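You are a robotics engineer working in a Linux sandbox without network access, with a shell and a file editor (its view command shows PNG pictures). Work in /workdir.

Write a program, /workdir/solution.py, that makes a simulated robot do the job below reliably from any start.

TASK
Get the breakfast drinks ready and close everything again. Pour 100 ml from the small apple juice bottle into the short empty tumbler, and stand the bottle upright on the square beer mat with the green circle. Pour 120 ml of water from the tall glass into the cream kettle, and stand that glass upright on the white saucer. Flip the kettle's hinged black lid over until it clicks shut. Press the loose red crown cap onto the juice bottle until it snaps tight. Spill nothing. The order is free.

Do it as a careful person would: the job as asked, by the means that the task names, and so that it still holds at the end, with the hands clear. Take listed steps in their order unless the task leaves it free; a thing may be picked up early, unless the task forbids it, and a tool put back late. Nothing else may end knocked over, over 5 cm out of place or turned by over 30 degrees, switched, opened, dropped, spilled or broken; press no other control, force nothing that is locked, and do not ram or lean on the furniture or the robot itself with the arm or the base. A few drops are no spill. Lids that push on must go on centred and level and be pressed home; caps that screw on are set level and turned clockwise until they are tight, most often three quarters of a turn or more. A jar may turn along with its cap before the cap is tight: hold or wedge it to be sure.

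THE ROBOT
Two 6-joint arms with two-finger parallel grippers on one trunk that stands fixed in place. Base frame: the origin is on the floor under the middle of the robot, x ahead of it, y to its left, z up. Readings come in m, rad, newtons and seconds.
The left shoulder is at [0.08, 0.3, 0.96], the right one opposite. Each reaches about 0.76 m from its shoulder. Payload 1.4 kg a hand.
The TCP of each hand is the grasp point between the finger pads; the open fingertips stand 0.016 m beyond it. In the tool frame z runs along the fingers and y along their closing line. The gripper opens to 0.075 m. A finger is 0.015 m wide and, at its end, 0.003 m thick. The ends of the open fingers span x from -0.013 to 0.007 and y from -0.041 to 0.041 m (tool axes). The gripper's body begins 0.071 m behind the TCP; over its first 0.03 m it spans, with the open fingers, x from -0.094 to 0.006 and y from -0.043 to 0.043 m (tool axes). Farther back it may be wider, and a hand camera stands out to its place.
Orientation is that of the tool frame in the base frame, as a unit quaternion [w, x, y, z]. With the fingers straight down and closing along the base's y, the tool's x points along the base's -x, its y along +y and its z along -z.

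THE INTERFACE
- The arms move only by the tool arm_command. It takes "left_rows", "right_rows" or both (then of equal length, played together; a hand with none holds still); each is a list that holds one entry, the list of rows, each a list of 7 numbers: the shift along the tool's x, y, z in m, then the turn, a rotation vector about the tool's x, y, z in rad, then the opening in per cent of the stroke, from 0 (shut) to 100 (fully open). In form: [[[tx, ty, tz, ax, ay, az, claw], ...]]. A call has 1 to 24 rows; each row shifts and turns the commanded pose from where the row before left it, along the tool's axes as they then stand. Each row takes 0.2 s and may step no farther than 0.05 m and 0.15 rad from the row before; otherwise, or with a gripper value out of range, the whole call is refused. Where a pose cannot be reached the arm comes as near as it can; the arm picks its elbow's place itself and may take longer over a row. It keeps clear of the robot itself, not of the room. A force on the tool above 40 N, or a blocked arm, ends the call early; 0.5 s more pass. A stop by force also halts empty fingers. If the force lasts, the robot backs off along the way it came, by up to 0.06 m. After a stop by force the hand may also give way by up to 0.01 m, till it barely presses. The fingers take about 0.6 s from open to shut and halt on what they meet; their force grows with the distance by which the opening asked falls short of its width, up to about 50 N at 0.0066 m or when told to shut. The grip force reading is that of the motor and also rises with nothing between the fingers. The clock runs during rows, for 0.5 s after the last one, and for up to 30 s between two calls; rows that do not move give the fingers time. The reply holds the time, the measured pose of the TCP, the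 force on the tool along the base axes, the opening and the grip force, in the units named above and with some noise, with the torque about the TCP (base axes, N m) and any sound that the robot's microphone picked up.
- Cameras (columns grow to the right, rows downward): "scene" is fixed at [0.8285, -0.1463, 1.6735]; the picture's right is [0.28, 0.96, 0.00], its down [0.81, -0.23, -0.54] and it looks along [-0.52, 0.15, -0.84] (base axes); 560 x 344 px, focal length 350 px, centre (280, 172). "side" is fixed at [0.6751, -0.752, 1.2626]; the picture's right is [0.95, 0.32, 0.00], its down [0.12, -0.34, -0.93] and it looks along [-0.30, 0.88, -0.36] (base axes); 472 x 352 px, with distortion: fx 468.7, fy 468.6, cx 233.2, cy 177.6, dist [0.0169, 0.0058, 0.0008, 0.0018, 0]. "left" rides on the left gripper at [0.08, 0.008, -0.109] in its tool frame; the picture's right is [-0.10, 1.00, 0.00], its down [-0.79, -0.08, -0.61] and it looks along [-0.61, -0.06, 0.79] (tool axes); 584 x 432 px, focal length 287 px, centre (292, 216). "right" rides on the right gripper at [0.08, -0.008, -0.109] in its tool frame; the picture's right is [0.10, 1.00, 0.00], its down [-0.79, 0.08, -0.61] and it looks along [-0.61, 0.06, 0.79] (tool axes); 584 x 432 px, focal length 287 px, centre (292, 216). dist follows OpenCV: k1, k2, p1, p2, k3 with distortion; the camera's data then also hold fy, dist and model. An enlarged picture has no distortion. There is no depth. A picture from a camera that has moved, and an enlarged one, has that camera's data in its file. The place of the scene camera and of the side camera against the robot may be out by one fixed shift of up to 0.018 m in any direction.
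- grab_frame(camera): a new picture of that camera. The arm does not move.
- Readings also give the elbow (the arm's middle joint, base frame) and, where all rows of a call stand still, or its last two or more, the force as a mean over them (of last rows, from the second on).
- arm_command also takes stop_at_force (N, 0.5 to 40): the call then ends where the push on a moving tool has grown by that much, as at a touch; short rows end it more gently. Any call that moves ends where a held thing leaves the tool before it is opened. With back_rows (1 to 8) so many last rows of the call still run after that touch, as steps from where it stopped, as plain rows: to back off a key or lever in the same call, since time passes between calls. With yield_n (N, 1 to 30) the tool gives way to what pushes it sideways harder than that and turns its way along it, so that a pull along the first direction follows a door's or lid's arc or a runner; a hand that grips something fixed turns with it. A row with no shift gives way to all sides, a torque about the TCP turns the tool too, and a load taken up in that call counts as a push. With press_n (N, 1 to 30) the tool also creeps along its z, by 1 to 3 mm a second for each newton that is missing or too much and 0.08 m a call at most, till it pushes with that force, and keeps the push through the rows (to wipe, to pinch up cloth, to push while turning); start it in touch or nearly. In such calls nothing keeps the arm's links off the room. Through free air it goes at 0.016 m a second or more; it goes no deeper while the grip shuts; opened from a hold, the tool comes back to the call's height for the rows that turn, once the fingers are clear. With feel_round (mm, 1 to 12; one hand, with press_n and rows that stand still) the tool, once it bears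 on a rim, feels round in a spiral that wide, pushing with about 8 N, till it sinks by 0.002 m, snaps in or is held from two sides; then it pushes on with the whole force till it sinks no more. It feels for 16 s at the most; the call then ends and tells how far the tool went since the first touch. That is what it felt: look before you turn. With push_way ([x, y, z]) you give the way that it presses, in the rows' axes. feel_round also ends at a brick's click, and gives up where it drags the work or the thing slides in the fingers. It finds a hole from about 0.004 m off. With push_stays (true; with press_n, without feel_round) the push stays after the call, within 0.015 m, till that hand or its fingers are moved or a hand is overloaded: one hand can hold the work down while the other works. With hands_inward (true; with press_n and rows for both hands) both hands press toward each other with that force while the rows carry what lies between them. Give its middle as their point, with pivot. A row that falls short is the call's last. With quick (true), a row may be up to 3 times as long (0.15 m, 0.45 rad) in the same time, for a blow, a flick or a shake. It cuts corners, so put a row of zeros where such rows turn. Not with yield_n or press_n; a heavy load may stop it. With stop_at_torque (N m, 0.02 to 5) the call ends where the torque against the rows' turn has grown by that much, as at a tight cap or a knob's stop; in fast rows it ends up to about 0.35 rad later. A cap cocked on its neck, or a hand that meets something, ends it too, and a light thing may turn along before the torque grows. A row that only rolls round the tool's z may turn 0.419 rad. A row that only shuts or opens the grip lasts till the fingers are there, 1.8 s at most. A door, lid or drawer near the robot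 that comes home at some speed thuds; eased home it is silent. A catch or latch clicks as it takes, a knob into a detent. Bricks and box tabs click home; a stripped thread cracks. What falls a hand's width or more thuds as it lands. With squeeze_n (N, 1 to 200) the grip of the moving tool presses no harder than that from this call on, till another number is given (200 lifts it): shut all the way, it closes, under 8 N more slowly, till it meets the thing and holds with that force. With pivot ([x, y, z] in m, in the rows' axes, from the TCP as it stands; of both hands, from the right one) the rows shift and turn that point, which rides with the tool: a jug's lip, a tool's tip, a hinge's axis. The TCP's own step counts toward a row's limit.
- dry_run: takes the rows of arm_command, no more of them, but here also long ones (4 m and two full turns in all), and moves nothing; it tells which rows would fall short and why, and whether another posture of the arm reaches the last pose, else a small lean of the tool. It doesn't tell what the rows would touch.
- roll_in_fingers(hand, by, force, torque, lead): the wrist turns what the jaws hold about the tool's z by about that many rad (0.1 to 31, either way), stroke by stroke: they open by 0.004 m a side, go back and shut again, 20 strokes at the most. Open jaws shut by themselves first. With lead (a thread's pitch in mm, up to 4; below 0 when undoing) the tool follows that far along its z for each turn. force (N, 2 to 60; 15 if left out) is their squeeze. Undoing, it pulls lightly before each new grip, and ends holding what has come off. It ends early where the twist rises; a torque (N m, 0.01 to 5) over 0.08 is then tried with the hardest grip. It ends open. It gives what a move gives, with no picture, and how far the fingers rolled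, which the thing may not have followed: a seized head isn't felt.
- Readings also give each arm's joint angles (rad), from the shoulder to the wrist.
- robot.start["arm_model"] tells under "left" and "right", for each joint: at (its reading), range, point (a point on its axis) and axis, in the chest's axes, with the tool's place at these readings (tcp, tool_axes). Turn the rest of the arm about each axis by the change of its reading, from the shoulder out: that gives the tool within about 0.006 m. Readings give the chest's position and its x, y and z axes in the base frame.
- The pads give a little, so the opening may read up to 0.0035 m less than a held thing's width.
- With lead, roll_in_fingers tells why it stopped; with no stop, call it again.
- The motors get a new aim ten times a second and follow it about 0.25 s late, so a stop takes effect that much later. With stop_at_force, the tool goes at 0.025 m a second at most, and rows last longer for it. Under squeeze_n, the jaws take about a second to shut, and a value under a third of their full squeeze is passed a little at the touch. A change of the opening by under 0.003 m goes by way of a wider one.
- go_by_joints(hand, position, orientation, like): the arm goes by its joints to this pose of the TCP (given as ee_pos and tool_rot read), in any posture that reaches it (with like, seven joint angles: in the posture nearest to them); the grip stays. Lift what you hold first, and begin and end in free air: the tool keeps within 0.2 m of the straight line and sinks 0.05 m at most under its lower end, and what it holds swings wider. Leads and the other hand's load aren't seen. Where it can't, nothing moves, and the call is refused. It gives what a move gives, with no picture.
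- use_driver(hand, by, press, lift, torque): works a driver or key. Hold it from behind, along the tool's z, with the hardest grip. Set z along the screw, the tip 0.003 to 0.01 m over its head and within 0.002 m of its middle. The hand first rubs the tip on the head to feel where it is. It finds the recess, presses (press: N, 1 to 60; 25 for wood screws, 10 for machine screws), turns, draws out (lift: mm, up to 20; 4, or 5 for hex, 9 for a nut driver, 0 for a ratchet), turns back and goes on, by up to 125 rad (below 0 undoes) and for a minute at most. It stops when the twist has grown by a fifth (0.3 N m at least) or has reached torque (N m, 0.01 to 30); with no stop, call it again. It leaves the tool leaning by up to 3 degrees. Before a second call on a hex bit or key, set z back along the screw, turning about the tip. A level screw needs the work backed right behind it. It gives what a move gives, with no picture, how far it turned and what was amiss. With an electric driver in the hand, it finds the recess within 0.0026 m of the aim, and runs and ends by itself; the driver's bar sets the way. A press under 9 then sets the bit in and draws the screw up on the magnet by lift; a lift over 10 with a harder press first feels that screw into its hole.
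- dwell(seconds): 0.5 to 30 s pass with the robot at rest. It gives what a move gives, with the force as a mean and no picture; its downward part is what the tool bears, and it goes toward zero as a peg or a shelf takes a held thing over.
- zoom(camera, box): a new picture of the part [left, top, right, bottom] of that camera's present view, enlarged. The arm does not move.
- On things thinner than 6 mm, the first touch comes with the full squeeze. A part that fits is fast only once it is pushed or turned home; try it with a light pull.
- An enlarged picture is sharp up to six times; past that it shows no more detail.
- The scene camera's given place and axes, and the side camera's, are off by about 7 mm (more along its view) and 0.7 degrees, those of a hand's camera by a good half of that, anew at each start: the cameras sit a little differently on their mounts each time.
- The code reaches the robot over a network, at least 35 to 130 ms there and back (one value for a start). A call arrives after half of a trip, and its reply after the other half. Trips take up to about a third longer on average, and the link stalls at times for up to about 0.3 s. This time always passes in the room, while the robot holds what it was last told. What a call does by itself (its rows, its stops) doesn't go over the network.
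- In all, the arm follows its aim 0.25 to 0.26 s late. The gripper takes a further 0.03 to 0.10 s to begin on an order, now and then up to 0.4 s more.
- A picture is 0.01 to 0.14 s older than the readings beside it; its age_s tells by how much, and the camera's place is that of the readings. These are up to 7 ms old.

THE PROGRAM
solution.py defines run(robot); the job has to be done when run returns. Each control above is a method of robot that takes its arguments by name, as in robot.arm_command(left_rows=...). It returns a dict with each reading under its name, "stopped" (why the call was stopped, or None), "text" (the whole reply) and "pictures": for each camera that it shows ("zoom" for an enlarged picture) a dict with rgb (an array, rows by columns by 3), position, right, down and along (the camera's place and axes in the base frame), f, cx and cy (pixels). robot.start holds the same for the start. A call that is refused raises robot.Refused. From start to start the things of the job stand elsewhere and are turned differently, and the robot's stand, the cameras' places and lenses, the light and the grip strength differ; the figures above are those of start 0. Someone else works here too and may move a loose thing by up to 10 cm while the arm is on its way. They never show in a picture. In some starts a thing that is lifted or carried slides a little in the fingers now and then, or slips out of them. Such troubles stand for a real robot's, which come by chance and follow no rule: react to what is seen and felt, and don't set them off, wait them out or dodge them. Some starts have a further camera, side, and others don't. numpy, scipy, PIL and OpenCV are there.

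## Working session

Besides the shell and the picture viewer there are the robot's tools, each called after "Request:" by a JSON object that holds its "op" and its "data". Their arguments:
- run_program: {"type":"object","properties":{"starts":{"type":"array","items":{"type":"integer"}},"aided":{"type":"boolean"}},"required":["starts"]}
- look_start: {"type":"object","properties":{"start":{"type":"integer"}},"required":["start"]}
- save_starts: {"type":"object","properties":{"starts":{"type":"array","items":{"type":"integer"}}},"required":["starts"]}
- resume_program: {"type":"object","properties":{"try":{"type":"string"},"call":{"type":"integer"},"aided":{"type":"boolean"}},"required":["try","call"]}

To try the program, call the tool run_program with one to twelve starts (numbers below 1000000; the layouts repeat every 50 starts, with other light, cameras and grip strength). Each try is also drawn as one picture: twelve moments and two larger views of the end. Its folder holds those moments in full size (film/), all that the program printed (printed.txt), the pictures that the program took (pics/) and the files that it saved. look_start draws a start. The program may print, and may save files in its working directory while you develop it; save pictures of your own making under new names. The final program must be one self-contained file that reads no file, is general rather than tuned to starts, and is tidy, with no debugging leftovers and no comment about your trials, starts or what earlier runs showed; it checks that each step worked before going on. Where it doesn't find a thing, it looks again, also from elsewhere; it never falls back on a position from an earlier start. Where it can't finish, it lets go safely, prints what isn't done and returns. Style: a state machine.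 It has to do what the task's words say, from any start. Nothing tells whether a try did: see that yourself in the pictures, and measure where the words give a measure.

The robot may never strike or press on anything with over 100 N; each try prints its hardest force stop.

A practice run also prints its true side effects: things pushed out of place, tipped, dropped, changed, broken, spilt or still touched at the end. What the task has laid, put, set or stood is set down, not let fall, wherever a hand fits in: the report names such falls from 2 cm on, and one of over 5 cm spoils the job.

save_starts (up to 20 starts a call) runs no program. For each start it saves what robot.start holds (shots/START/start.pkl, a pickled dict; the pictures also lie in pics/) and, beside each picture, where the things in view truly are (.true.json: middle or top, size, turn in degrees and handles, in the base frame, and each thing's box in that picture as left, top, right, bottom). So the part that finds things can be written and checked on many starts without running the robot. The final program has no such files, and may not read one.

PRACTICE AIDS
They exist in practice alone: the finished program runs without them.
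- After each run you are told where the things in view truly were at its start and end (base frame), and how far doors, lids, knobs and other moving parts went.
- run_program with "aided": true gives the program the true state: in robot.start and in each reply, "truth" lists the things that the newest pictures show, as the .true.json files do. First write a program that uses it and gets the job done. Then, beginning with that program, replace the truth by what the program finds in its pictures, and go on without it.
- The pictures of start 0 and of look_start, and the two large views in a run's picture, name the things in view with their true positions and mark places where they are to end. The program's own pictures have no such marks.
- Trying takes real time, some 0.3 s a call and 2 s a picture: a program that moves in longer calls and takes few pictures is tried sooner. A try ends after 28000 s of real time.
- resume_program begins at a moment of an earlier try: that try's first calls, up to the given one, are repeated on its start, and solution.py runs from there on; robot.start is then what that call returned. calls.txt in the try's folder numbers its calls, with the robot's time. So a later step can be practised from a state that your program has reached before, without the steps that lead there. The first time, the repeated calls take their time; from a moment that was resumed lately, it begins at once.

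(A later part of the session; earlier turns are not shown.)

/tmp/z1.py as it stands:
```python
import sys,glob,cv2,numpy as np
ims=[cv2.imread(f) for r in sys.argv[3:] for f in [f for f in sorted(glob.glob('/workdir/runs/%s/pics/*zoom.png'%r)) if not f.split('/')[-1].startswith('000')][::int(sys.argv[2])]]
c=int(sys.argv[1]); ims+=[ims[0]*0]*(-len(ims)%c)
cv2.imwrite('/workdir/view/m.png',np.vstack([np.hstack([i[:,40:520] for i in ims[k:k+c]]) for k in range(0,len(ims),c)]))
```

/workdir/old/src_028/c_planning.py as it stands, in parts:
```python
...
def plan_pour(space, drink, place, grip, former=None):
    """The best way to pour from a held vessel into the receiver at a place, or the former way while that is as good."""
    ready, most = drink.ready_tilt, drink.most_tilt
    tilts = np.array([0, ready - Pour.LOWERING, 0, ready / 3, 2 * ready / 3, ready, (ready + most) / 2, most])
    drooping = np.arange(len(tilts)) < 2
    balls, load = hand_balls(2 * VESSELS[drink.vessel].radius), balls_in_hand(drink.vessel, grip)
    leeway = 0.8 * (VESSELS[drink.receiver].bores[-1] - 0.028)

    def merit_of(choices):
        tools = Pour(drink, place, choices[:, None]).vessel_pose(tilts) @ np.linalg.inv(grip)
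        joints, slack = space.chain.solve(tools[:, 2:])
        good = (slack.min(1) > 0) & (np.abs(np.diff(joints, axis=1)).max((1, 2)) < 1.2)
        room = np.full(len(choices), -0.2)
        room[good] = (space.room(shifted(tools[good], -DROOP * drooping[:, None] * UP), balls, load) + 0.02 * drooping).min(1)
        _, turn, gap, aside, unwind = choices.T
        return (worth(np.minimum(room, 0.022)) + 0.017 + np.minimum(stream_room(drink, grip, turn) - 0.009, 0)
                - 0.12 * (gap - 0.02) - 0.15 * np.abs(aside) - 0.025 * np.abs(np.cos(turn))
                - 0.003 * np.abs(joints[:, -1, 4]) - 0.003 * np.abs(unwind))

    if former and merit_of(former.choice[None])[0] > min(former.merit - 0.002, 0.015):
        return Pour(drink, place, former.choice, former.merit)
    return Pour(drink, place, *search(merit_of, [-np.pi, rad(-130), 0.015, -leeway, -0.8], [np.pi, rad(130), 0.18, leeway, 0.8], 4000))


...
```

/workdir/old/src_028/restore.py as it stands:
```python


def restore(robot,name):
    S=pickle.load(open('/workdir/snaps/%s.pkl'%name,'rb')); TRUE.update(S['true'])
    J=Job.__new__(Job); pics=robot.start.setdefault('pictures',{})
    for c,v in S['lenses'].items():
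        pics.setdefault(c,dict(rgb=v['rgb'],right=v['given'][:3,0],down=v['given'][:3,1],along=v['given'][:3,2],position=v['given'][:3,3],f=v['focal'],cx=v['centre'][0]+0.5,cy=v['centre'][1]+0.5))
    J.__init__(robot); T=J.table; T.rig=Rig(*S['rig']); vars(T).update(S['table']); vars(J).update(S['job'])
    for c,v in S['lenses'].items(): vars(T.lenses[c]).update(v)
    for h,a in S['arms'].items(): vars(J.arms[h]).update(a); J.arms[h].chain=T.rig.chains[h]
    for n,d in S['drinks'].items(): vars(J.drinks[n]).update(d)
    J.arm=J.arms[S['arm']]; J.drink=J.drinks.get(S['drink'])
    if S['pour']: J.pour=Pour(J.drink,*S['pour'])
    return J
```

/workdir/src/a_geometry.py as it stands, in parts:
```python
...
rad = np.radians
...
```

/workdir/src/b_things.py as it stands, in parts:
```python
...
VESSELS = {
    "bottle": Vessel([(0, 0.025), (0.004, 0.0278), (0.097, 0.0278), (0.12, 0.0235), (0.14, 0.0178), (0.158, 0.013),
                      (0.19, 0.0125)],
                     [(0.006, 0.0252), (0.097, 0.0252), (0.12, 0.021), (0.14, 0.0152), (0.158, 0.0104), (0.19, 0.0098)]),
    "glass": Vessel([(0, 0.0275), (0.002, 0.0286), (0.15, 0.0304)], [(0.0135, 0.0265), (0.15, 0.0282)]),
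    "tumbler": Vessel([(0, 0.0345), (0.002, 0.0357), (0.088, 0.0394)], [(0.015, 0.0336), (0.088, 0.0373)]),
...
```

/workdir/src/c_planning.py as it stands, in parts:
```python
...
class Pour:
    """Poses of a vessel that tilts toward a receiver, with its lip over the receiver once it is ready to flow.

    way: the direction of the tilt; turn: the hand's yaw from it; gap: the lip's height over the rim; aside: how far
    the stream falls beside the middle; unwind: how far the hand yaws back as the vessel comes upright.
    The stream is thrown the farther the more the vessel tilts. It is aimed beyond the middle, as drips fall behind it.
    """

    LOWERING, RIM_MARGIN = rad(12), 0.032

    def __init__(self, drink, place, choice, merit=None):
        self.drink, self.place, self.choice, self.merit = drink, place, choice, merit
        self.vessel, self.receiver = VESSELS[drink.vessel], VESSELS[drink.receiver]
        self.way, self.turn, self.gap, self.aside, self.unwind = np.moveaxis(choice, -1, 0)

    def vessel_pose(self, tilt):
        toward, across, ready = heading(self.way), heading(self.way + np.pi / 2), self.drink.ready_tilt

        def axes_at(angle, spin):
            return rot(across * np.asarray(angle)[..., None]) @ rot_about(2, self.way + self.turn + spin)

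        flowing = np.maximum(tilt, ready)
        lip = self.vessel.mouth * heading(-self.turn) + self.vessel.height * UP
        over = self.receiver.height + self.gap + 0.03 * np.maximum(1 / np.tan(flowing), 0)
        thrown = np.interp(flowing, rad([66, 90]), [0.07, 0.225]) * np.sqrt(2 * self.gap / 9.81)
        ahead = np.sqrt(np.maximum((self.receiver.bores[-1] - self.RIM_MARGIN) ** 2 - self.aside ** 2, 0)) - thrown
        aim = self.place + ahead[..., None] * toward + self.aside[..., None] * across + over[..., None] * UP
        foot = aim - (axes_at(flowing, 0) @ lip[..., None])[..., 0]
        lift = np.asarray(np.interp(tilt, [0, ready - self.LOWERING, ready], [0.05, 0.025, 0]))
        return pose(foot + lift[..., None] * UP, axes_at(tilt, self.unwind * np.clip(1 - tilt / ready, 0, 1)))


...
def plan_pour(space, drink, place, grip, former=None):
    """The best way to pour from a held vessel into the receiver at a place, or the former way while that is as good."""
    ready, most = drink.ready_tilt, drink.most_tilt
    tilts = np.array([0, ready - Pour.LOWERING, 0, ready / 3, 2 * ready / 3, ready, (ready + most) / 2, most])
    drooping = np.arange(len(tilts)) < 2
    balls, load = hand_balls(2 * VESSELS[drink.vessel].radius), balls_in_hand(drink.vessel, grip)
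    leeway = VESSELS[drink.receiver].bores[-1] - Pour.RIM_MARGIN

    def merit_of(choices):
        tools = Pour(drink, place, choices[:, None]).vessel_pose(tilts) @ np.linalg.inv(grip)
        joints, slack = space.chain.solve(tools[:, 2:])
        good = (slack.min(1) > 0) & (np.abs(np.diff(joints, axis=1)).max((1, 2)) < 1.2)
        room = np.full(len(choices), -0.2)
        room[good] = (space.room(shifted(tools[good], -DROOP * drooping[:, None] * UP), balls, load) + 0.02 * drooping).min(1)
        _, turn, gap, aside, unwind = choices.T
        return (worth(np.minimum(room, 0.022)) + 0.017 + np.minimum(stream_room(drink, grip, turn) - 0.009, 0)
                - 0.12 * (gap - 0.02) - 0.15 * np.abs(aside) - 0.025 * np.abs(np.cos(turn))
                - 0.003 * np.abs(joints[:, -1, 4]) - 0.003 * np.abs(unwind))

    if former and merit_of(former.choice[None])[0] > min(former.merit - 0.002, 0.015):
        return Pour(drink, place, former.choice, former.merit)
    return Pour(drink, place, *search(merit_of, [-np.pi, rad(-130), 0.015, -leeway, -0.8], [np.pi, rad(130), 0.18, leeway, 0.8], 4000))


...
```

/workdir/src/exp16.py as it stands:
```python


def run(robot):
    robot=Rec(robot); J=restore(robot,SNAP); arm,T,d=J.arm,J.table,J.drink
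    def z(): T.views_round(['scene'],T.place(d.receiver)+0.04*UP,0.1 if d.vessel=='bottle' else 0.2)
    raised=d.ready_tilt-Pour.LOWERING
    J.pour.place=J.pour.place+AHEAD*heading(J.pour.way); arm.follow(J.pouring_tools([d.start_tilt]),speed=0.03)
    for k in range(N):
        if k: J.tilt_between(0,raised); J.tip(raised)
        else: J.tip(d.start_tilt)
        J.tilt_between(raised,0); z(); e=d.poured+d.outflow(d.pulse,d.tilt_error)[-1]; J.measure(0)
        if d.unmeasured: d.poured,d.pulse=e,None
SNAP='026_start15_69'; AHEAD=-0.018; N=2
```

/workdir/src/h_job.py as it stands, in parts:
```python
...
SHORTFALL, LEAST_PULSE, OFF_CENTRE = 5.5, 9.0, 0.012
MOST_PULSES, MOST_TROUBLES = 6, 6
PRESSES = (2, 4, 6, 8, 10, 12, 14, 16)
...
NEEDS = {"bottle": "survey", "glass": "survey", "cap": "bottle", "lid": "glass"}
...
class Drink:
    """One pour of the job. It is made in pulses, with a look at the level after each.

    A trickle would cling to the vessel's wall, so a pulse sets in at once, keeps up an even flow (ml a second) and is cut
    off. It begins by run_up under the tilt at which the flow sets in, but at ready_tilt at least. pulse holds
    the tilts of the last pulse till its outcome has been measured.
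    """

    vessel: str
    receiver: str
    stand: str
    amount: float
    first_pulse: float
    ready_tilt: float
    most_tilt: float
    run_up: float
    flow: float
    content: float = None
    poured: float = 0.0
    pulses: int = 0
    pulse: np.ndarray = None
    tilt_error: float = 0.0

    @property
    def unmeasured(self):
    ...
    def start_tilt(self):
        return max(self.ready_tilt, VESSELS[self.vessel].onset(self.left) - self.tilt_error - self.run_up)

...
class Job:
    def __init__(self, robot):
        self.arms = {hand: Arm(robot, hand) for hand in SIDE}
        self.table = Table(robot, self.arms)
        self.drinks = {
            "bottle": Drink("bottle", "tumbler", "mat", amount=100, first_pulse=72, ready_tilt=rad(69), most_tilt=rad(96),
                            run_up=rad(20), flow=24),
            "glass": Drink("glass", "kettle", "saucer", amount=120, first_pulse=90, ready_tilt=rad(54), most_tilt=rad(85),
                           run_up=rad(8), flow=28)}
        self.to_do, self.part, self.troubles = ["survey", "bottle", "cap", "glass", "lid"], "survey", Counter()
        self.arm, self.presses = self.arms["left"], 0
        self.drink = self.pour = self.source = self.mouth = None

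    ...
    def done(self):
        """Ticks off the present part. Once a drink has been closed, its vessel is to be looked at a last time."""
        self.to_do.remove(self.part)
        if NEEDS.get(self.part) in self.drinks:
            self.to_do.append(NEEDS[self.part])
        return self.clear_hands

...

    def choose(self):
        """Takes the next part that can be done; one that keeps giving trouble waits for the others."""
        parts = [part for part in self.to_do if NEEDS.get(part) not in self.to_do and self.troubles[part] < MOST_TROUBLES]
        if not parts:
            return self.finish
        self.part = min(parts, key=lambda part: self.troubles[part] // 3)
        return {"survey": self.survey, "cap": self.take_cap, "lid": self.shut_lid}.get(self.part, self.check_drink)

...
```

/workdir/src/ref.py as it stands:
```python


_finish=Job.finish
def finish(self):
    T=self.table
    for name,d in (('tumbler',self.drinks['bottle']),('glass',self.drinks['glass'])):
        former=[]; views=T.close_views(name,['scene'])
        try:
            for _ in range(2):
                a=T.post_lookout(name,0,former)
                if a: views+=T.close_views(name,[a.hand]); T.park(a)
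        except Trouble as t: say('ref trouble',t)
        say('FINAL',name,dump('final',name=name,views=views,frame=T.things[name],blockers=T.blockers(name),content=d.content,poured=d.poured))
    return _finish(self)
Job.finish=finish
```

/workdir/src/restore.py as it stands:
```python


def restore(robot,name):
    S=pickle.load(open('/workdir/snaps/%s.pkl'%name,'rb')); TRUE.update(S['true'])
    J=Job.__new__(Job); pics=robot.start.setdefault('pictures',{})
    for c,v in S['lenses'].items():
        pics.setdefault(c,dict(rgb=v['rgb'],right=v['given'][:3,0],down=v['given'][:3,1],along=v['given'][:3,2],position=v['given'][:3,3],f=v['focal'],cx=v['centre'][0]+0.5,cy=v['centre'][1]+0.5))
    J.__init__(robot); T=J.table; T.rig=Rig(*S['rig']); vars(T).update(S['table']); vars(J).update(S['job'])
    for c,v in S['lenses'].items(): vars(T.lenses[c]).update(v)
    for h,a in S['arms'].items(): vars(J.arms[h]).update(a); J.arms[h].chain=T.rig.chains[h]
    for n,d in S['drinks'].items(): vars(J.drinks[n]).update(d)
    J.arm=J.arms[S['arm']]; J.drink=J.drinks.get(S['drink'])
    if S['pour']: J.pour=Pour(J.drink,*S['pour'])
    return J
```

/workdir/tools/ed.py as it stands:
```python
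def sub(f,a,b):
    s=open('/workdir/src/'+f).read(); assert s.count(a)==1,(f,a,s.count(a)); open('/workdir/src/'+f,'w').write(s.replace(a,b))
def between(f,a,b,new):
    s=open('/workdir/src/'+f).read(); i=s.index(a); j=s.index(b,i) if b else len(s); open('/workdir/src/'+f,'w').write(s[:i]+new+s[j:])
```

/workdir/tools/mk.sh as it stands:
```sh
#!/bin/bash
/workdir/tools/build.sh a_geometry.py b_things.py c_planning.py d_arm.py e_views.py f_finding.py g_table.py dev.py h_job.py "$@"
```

```bash
cd /workdir; sed -i 's/AHEAD=0.0;/AHEAD=0.018;/' src/exp16.py; tools/mk.sh restore.py exp16.py
```

```text
(no output)
```

Request:
{"op": "resume_program", "data": {"try": "026_start15", "call": 69}}

```text
start 15: the program ran to its end; ended at 134 s after 17 calls; force stops 0; side effects: apple juice bottle is still touched; picture: runs/041_start15/film.png
truly, at the start (base frame, m): apple juice bottle middle [0.486, 0.042, 0.841], turned 112.0 degrees; whisky tumbler middle [0.697, 0.256, 0.79], turned 50.0 degrees; beer mat middle [0.389, 0.272, 0.747], turned 69.0 degrees; highball glass middle [0.596, 0.036, 0.821], turned 169.0 degrees; kettle middle [0.679, -0.178, 0.844], turned -17.0 degrees; left saucer middle [0.398, -0.194, 0.753], turned 90.0 degrees; kettle lid middle [0.7, -0.184, 1.002], turned to 81.8 degrees (shut 0.0, open 82.0); crown cap middle [0.35, 0.11, 0.75], turned 90.0 degrees; kettle switch middle [0.675, -0.277, 0.768], turned to 0.0 degrees (shut 0.0, open 14.0); table menu middle [0.82, 0.19, 0.816], turned -90.0 degrees
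truly, at the end (base frame, m): apple juice bottle middle [0.679, 0.42, 0.993], turned 160.0 degrees; whisky tumbler middle [0.697, 0.256, 0.79], turned 50.0 degrees; beer mat middle [0.389, 0.272, 0.747], turned 69.0 degrees; highball glass middle [0.596, 0.036, 0.821], turned 169.0 degrees; kettle middle [0.679, -0.178, 0.844], turned -17.0 degrees; left saucer middle [0.398, -0.194, 0.753], turned 90.0 degrees; kettle lid middle [0.7, -0.184, 1.002], turned to 81.8 degrees (shut 0.0, open 82.0); table menu middle [0.82, 0.19, 0.816], turned -90.0 degrees; salt cellar middle [0.84, 0.07, 0.785], turned 90.0 degrees
truly, parts that move: kettle lid turns from 0 (shut) to 82 (open) degrees: 81.8 at the start, 81.8 to 81.8 on the way, 81.8 at the end; kettle switch turns from 0 (shut) to 14 (open) degrees: 0 at the start, 0 to 0 on the way, 0 at the end
```

```bash
cd /workdir; sed -i 's/AHEAD=0.018;/AHEAD=-0.018;/' src/exp16.py; tools/mk.sh restore.py exp16.py
```

```text
(no output)
```

Request:
{"op": "resume_program", "data": {"try": "026_start15", "call": 69}}

```text
start 15: the program ran to its end; ended at 134 s after 18 calls; force stops 0; side effects: apple juice bottle is still touched; picture: runs/042_start15/film.png
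truly, at the start (base frame, m): apple juice bottle middle [0.486, 0.042, 0.841], turned 112.0 degrees; whisky tumbler middle [0.697, 0.256, 0.79], turned 50.0 degrees; beer mat middle [0.389, 0.272, 0.747], turned 69.0 degrees; highball glass middle [0.596, 0.036, 0.821], turned 169.0 degrees; kettle middle [0.679, -0.178, 0.844], turned -17.0 degrees; left saucer middle [0.398, -0.194, 0.753], turned 90.0 degrees; kettle lid middle [0.7, -0.184, 1.002], turned to 81.8 degrees (shut 0.0, open 82.0); crown cap middle [0.35, 0.11, 0.75], turned 90.0 degrees; kettle switch middle [0.675, -0.277, 0.768], turned to 0.0 degrees (shut 0.0, open 14.0); table menu middle [0.82, 0.19, 0.816], turned -90.0 degrees
truly, at the end (base frame, m): apple juice bottle middle [0.677, 0.456, 1.001], turned 159.0 degrees; whisky tumbler middle [0.697, 0.256, 0.79], turned 50.0 degrees; beer mat middle [0.389, 0.272, 0.747], turned 69.0 degrees; highball glass middle [0.596, 0.036, 0.821], turned 169.0 degrees; kettle middle [0.679, -0.178, 0.844], turned -17.0 degrees; left saucer middle [0.398, -0.194, 0.753], turned 90.0 degrees; kettle lid middle [0.7, -0.184, 1.002], turned to 81.8 degrees (shut 0.0, open 82.0); table menu middle [0.82, 0.19, 0.816], turned -90.0 degrees
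truly, parts that move: kettle lid turns from 0 (shut) to 82 (open) degrees: 81.8 at the start, 81.8 to 81.8 on the way, 81.8 at the end; kettle switch turns from 0 (shut) to 14 (open) degrees: 0 at the start, 0 to 0 on the way, 0 at the end
```

```bash
cd /workdir; python3 /tmp/z1.py 4 2 038_start16 039_start16 040_start15 041_start15 042_start15; tail -qn1 runs/03[89]_start16/solution.py runs/04[012]_start15/solution.py; grep -h "PULSE\|POURED" runs/04[012]_start15/out.txt
```

```text
SNAP='026_start16_74'; AHEAD=0.0; N=2
SNAP='026_start16_74'; AHEAD=0.018; N=2
SNAP='026_start15_69'; AHEAD=0.0; N=2
SNAP='026_start15_69'; AHEAD=0.018; N=2
SNAP='026_start15_69'; AHEAD=-0.018; N=2
[2]    PULSE bottle start 69.0 peak 88.57 rows 22 error 0.00 expect 72.0 from 218.8
[7]    POURED bottle 71.2 (expected 72.0) error now -0.05
[12]    PULSE bottle start 69.0 peak 90.70 rows 13 error -0.05 expect 28.8 from 147.6
[17]    POURED bottle 99.7 (expected 100.0) error now -0.07
[2]    PULSE bottle start 69.0 peak 88.57 rows 22 error 0.00 expect 72.0 from 218.8
[7]    POURED bottle 70.3 (expected 72.0) error now -0.12
[12]    PULSE bottle start 69.0 peak 90.85 rows 13 error -0.12 expect 29.7 from 148.5
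[17]    POURED bottle 98.8 (expected 100.0) error now -0.18
[3]    PULSE bottle start 69.0 peak 88.57 rows 22 error 0.00 expect 72.0 from 218.8
[8]    POURED bottle 68.4 (expected 72.0) error now -0.25
[13]    PULSE bottle start 69.0 peak 90.71 rows 14 error -0.25 expect 31.6 from 150.4
[18]    POURED bottle 103.6 (expected 100.0) error now -0.10
```

View /workdir/view/m.png

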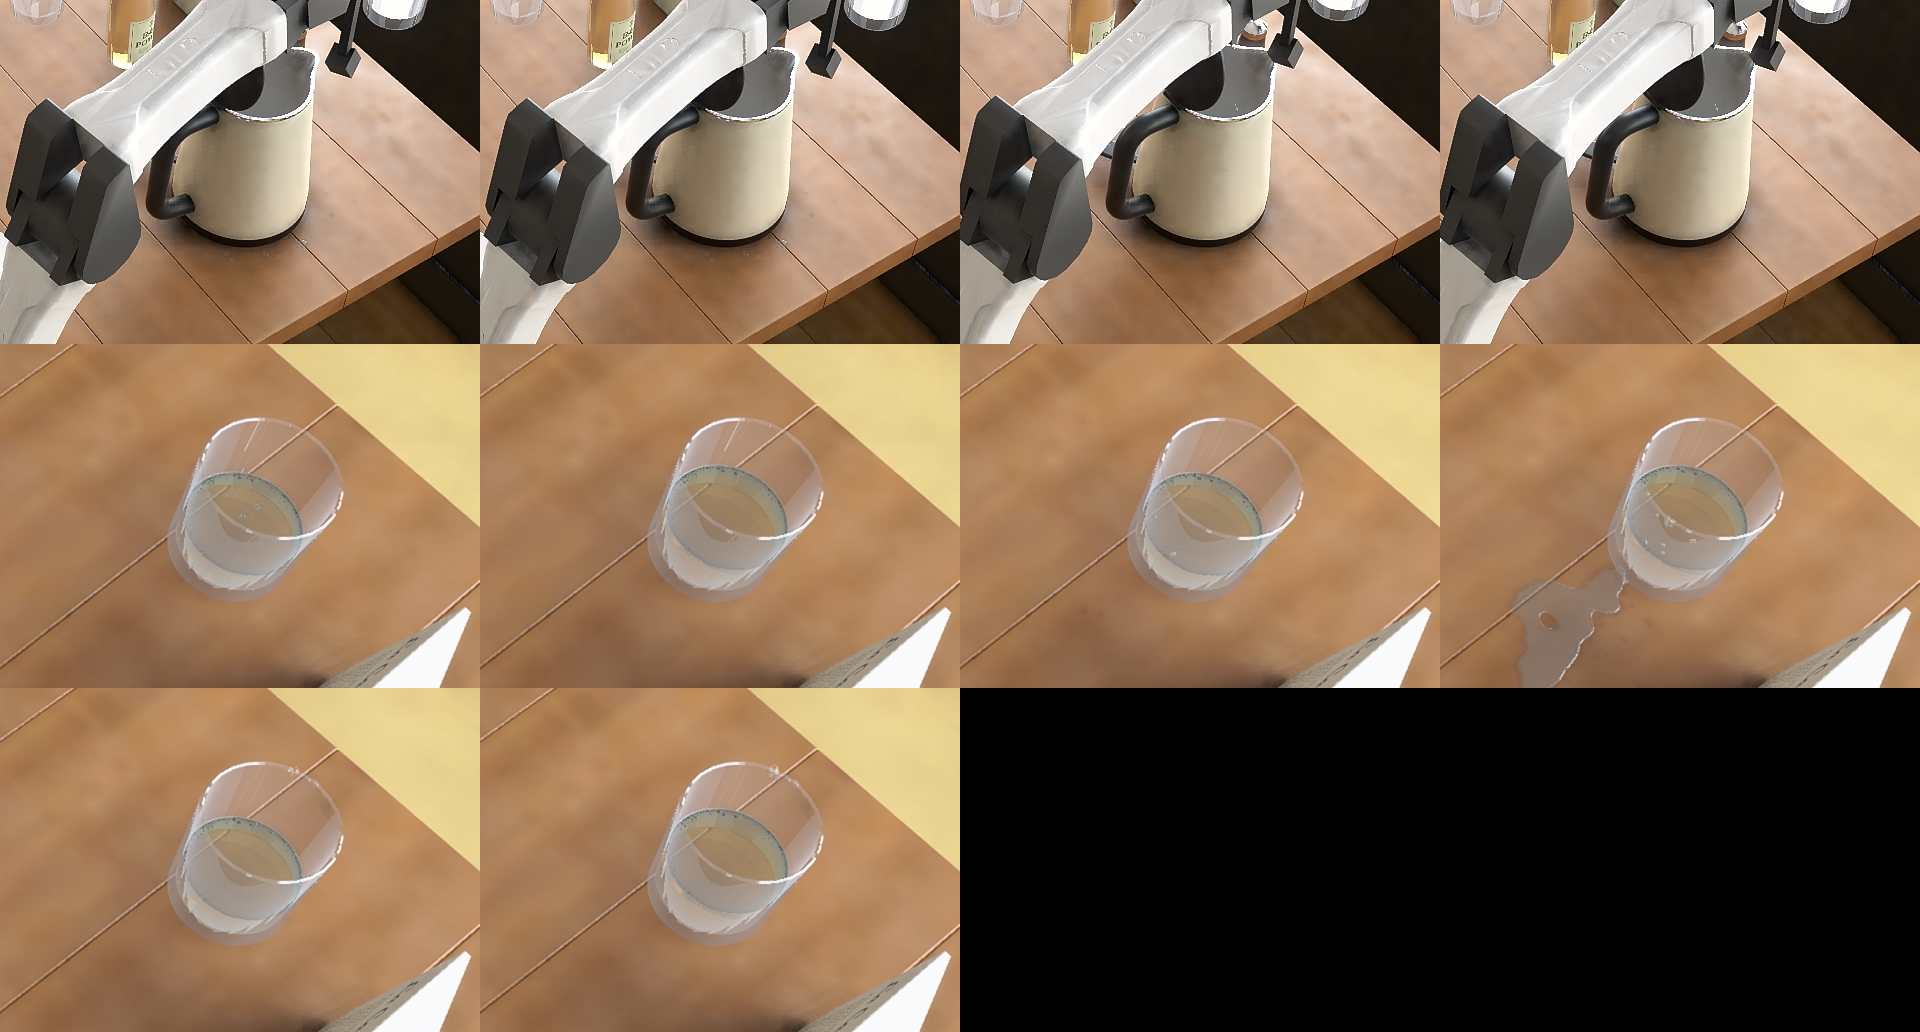

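```bash
cd /workdir; cat > /tmp/e4.py <<'E'
exec(open('tools/ed.py').read())
sub('c_planning.py','rad(12), 0.032','rad(12), 0.038')
sub('c_planning.py','ahead = np.sqrt(np.maximum((self.receiver.bores[-1] - self.RIM_MARGIN) ** 2 - self.aside ** 2, 0)) - thrown','ahead = self.receiver.bores[-1] - self.RIM_MARGIN - np.abs(self.aside) / 3 - thrown')
sub('c_planning.py','leeway = VESSELS[drink.receiver].bores[-1] - Pour.RIM_MARGIN','leeway = 0.8 * (VESSELS[drink.receiver].bores[-1] - 0.028)')
sub('c_planning.py','It is aimed beyond the middle, as drips fall behind it.','As drips fall behind it, it is aimed as far\n    ahead as a margin to the rim allows.')
between('h_job.py','    A trickle would cling','    vessel: str','''    A trickle would cling to the vessel's wall, so a pulse sets in at once, keeps up an even flow (ml a second) and is
    cut off. pulse holds the tilts of the last pulse till its outcome has been measured.
    """

''')
sub('h_job.py','    run_up: float\n','')
sub('h_job.py','- self.tilt_error - self.run_up)','- self.tilt_error - RUN_UP)')
sub('h_job.py','''most_tilt=rad(96),
                            run_up=rad(20), flow=24''','most_tilt=rad(96), flow=24')
sub('h_job.py','''most_tilt=rad(85),
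                           run_up=rad(8), flow=28''','most_tilt=rad(85), flow=28')
sub('h_job.py','MOST_PULSES, MOST_TROUBLES = 6, 6','RUN_UP = rad(8)\nMOST_PULSES, MOST_TROUBLES = 6, 6')
E
python3 /tmp/e4.py; sed -i 's/AHEAD=-0.018;/AHEAD=0.024;/' src/exp16.py; tools/mk.sh restore.py exp16.py
```

```text
(no output)
```

Request:
{"op": "resume_program", "data": {"try": "026_start15", "call": 69}}

```text
start 15: the program ran to its end; ended at 136 s after 19 calls; force stops 0; side effects: apple juice bottle is still touched; picture: runs/043_start15/film.png
truly, at the start (base frame, m): apple juice bottle middle [0.486, 0.042, 0.841], turned 112.0 degrees; whisky tumbler middle [0.697, 0.256, 0.79], turned 50.0 degrees; beer mat middle [0.389, 0.272, 0.747], turned 69.0 degrees; highball glass middle [0.596, 0.036, 0.821], turned 169.0 degrees; kettle middle [0.679, -0.178, 0.844], turned -17.0 degrees; left saucer middle [0.398, -0.194, 0.753], turned 90.0 degrees; kettle lid middle [0.7, -0.184, 1.002], turned to 81.8 degrees (shut 0.0, open 82.0); crown cap middle [0.35, 0.11, 0.75], turned 90.0 degrees; kettle switch middle [0.675, -0.277, 0.768], turned to 0.0 degrees (shut 0.0, open 14.0); table menu middle [0.82, 0.19, 0.816], turned -90.0 degrees
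truly, at the end (base frame, m): apple juice bottle middle [0.679, 0.421, 0.991], turned 160.0 degrees; whisky tumbler middle [0.697, 0.256, 0.79], turned 50.0 degrees; beer mat middle [0.389, 0.272, 0.747], turned 69.0 degrees; highball glass middle [0.596, 0.036, 0.821], turned 169.0 degrees; kettle middle [0.679, -0.178, 0.844], turned -17.0 degrees; left saucer middle [0.398, -0.194, 0.753], turned 90.0 degrees; kettle lid middle [0.7, -0.184, 1.002], turned to 81.8 degrees (shut 0.0, open 82.0); table menu middle [0.82, 0.19, 0.816], turned -90.0 degrees; salt cellar middle [0.84, 0.07, 0.785], turned 90.0 degrees
truly, parts that move: kettle lid turns from 0 (shut) to 82 (open) degrees: 81.8 at the start, 81.8 to 81.8 on the way, 81.8 at the end; kettle switch turns from 0 (shut) to 14 (open) degrees: 0 at the start, 0 to 0 on the way, 0 at the end
```

```bash
cd /workdir; sed -i 's/AHEAD=0.024;/AHEAD=-0.018;/' src/exp16.py; tools/mk.sh restore.py exp16.py
```

```text
(no output)
```

Request:
{"op": "resume_program", "data": {"try": "026_start15", "call": 69}}

```text
start 15: the program ran to its end; ended at 137 s after 21 calls; force stops 0; side effects: apple juice bottle is still touched; picture: runs/044_start15/film.png
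truly, at the start (base frame, m): apple juice bottle middle [0.486, 0.042, 0.841], turned 112.0 degrees; whisky tumbler middle [0.697, 0.256, 0.79], turned 50.0 degrees; beer mat middle [0.389, 0.272, 0.747], turned 69.0 degrees; highball glass middle [0.596, 0.036, 0.821], turned 169.0 degrees; kettle middle [0.679, -0.178, 0.844], turned -17.0 degrees; left saucer middle [0.398, -0.194, 0.753], turned 90.0 degrees; kettle lid middle [0.7, -0.184, 1.002], turned to 81.8 degrees (shut 0.0, open 82.0); crown cap middle [0.35, 0.11, 0.75], turned 90.0 degrees; kettle switch middle [0.675, -0.277, 0.768], turned to 0.0 degrees (shut 0.0, open 14.0); table menu middle [0.82, 0.19, 0.816], turned -90.0 degrees
truly, at the end (base frame, m): apple juice bottle middle [0.676, 0.462, 1.0], turned 160.0 degrees; whisky tumbler middle [0.697, 0.256, 0.79], turned 50.0 degrees; beer mat middle [0.389, 0.272, 0.747], turned 69.0 degrees; highball glass middle [0.596, 0.036, 0.821], turned 169.0 degrees; kettle middle [0.679, -0.178, 0.844], turned -17.0 degrees; left saucer middle [0.398, -0.194, 0.753], turned 90.0 degrees; kettle lid middle [0.7, -0.184, 1.002], turned to 81.8 degrees (shut 0.0, open 82.0); table menu middle [0.82, 0.19, 0.816], turned -90.0 degrees
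truly, parts that move: kettle lid turns from 0 (shut) to 82 (open) degrees: 81.8 at the start, 81.8 to 81.8 on the way, 81.8 at the end; kettle switch turns from 0 (shut) to 14 (open) degrees: 0 at the start, 0 to 0 on the way, 0 at the end
```

```bash
cd /workdir; python3 /tmp/z1.py 4 2 043_start15 044_start15; grep -h "PULSE\|POURED" runs/04[34]_start15/out.txt
```

```text
[2]    PULSE bottle start 69.3 peak 88.57 rows 22 error 0.00 expect 72.0 from 218.8
[7]    POURED bottle 69.3 (expected 72.0) error now -0.18
[14]    PULSE bottle start 75.6 peak 90.96 rows 13 error -0.18 expect 30.7 from 149.5
[19]    POURED bottle 103.6 (expected 100.0) error now -0.03
[3]    PULSE bottle start 69.3 peak 88.57 rows 22 error 0.00 expect 72.0 from 218.8
[8]    POURED bottle 70.3 (expected 72.0) error now -0.12
[16]    PULSE bottle start 75.6 peak 90.81 rows 13 error -0.12 expect 29.7 from 148.5
[21]    POURED bottle 99.7 (expected 100.0) error now -0.13
```

View /workdir/view/m.png

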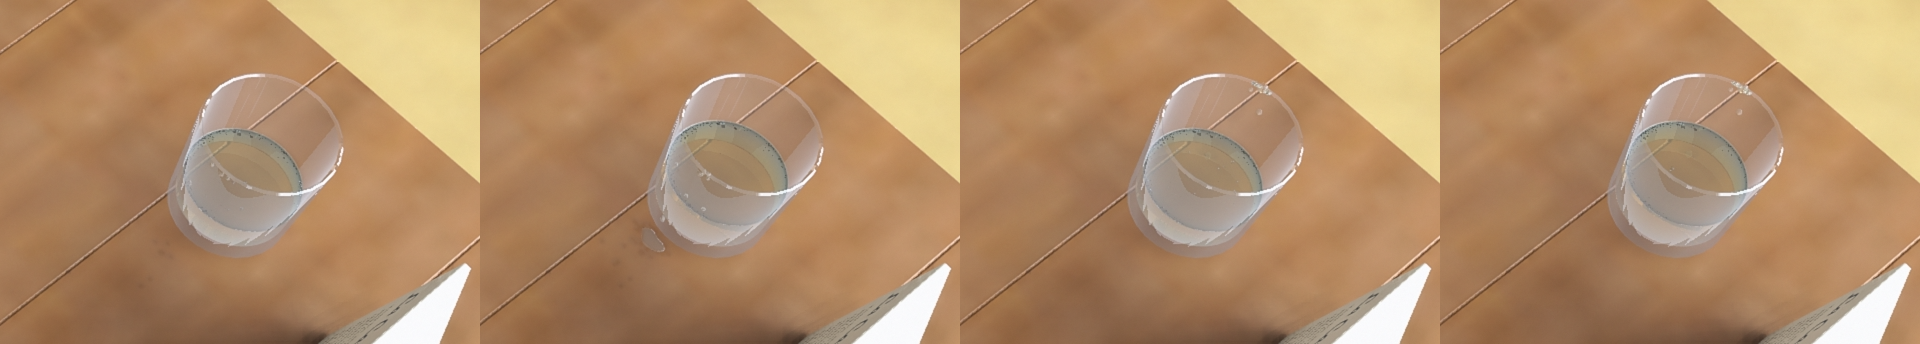

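```bash
cd /workdir; cat > /tmp/e5.py <<'E'
exec(open('tools/ed.py').read())
sub('h_job.py','''        if NEEDS.get(self.part) in self.drinks:
''','''        if NEEDS.get(self.part) in self.drinks.keys() - self.to_do:
''')
between('h_job.py','    def choose(self):','        if not parts:','''    def choose(self):
        """Takes the next part that can be done; one that keeps giving trouble waits for the others, then is given up."""
        hopeful = [part for part in self.to_do if self.troubles[part] < MOST_TROUBLES]
        awaited = [part for part in self.to_do if part in hopeful or part not in self.drinks or not self.drinks[part].pulses]
        parts = [part for part in hopeful if NEEDS.get(part) not in awaited]
''')
E
python3 /tmp/e5.py; tools/mk.sh ref.py; python3 -c "
import solution" && rm -f out.txt
```

```text
(no output)
```

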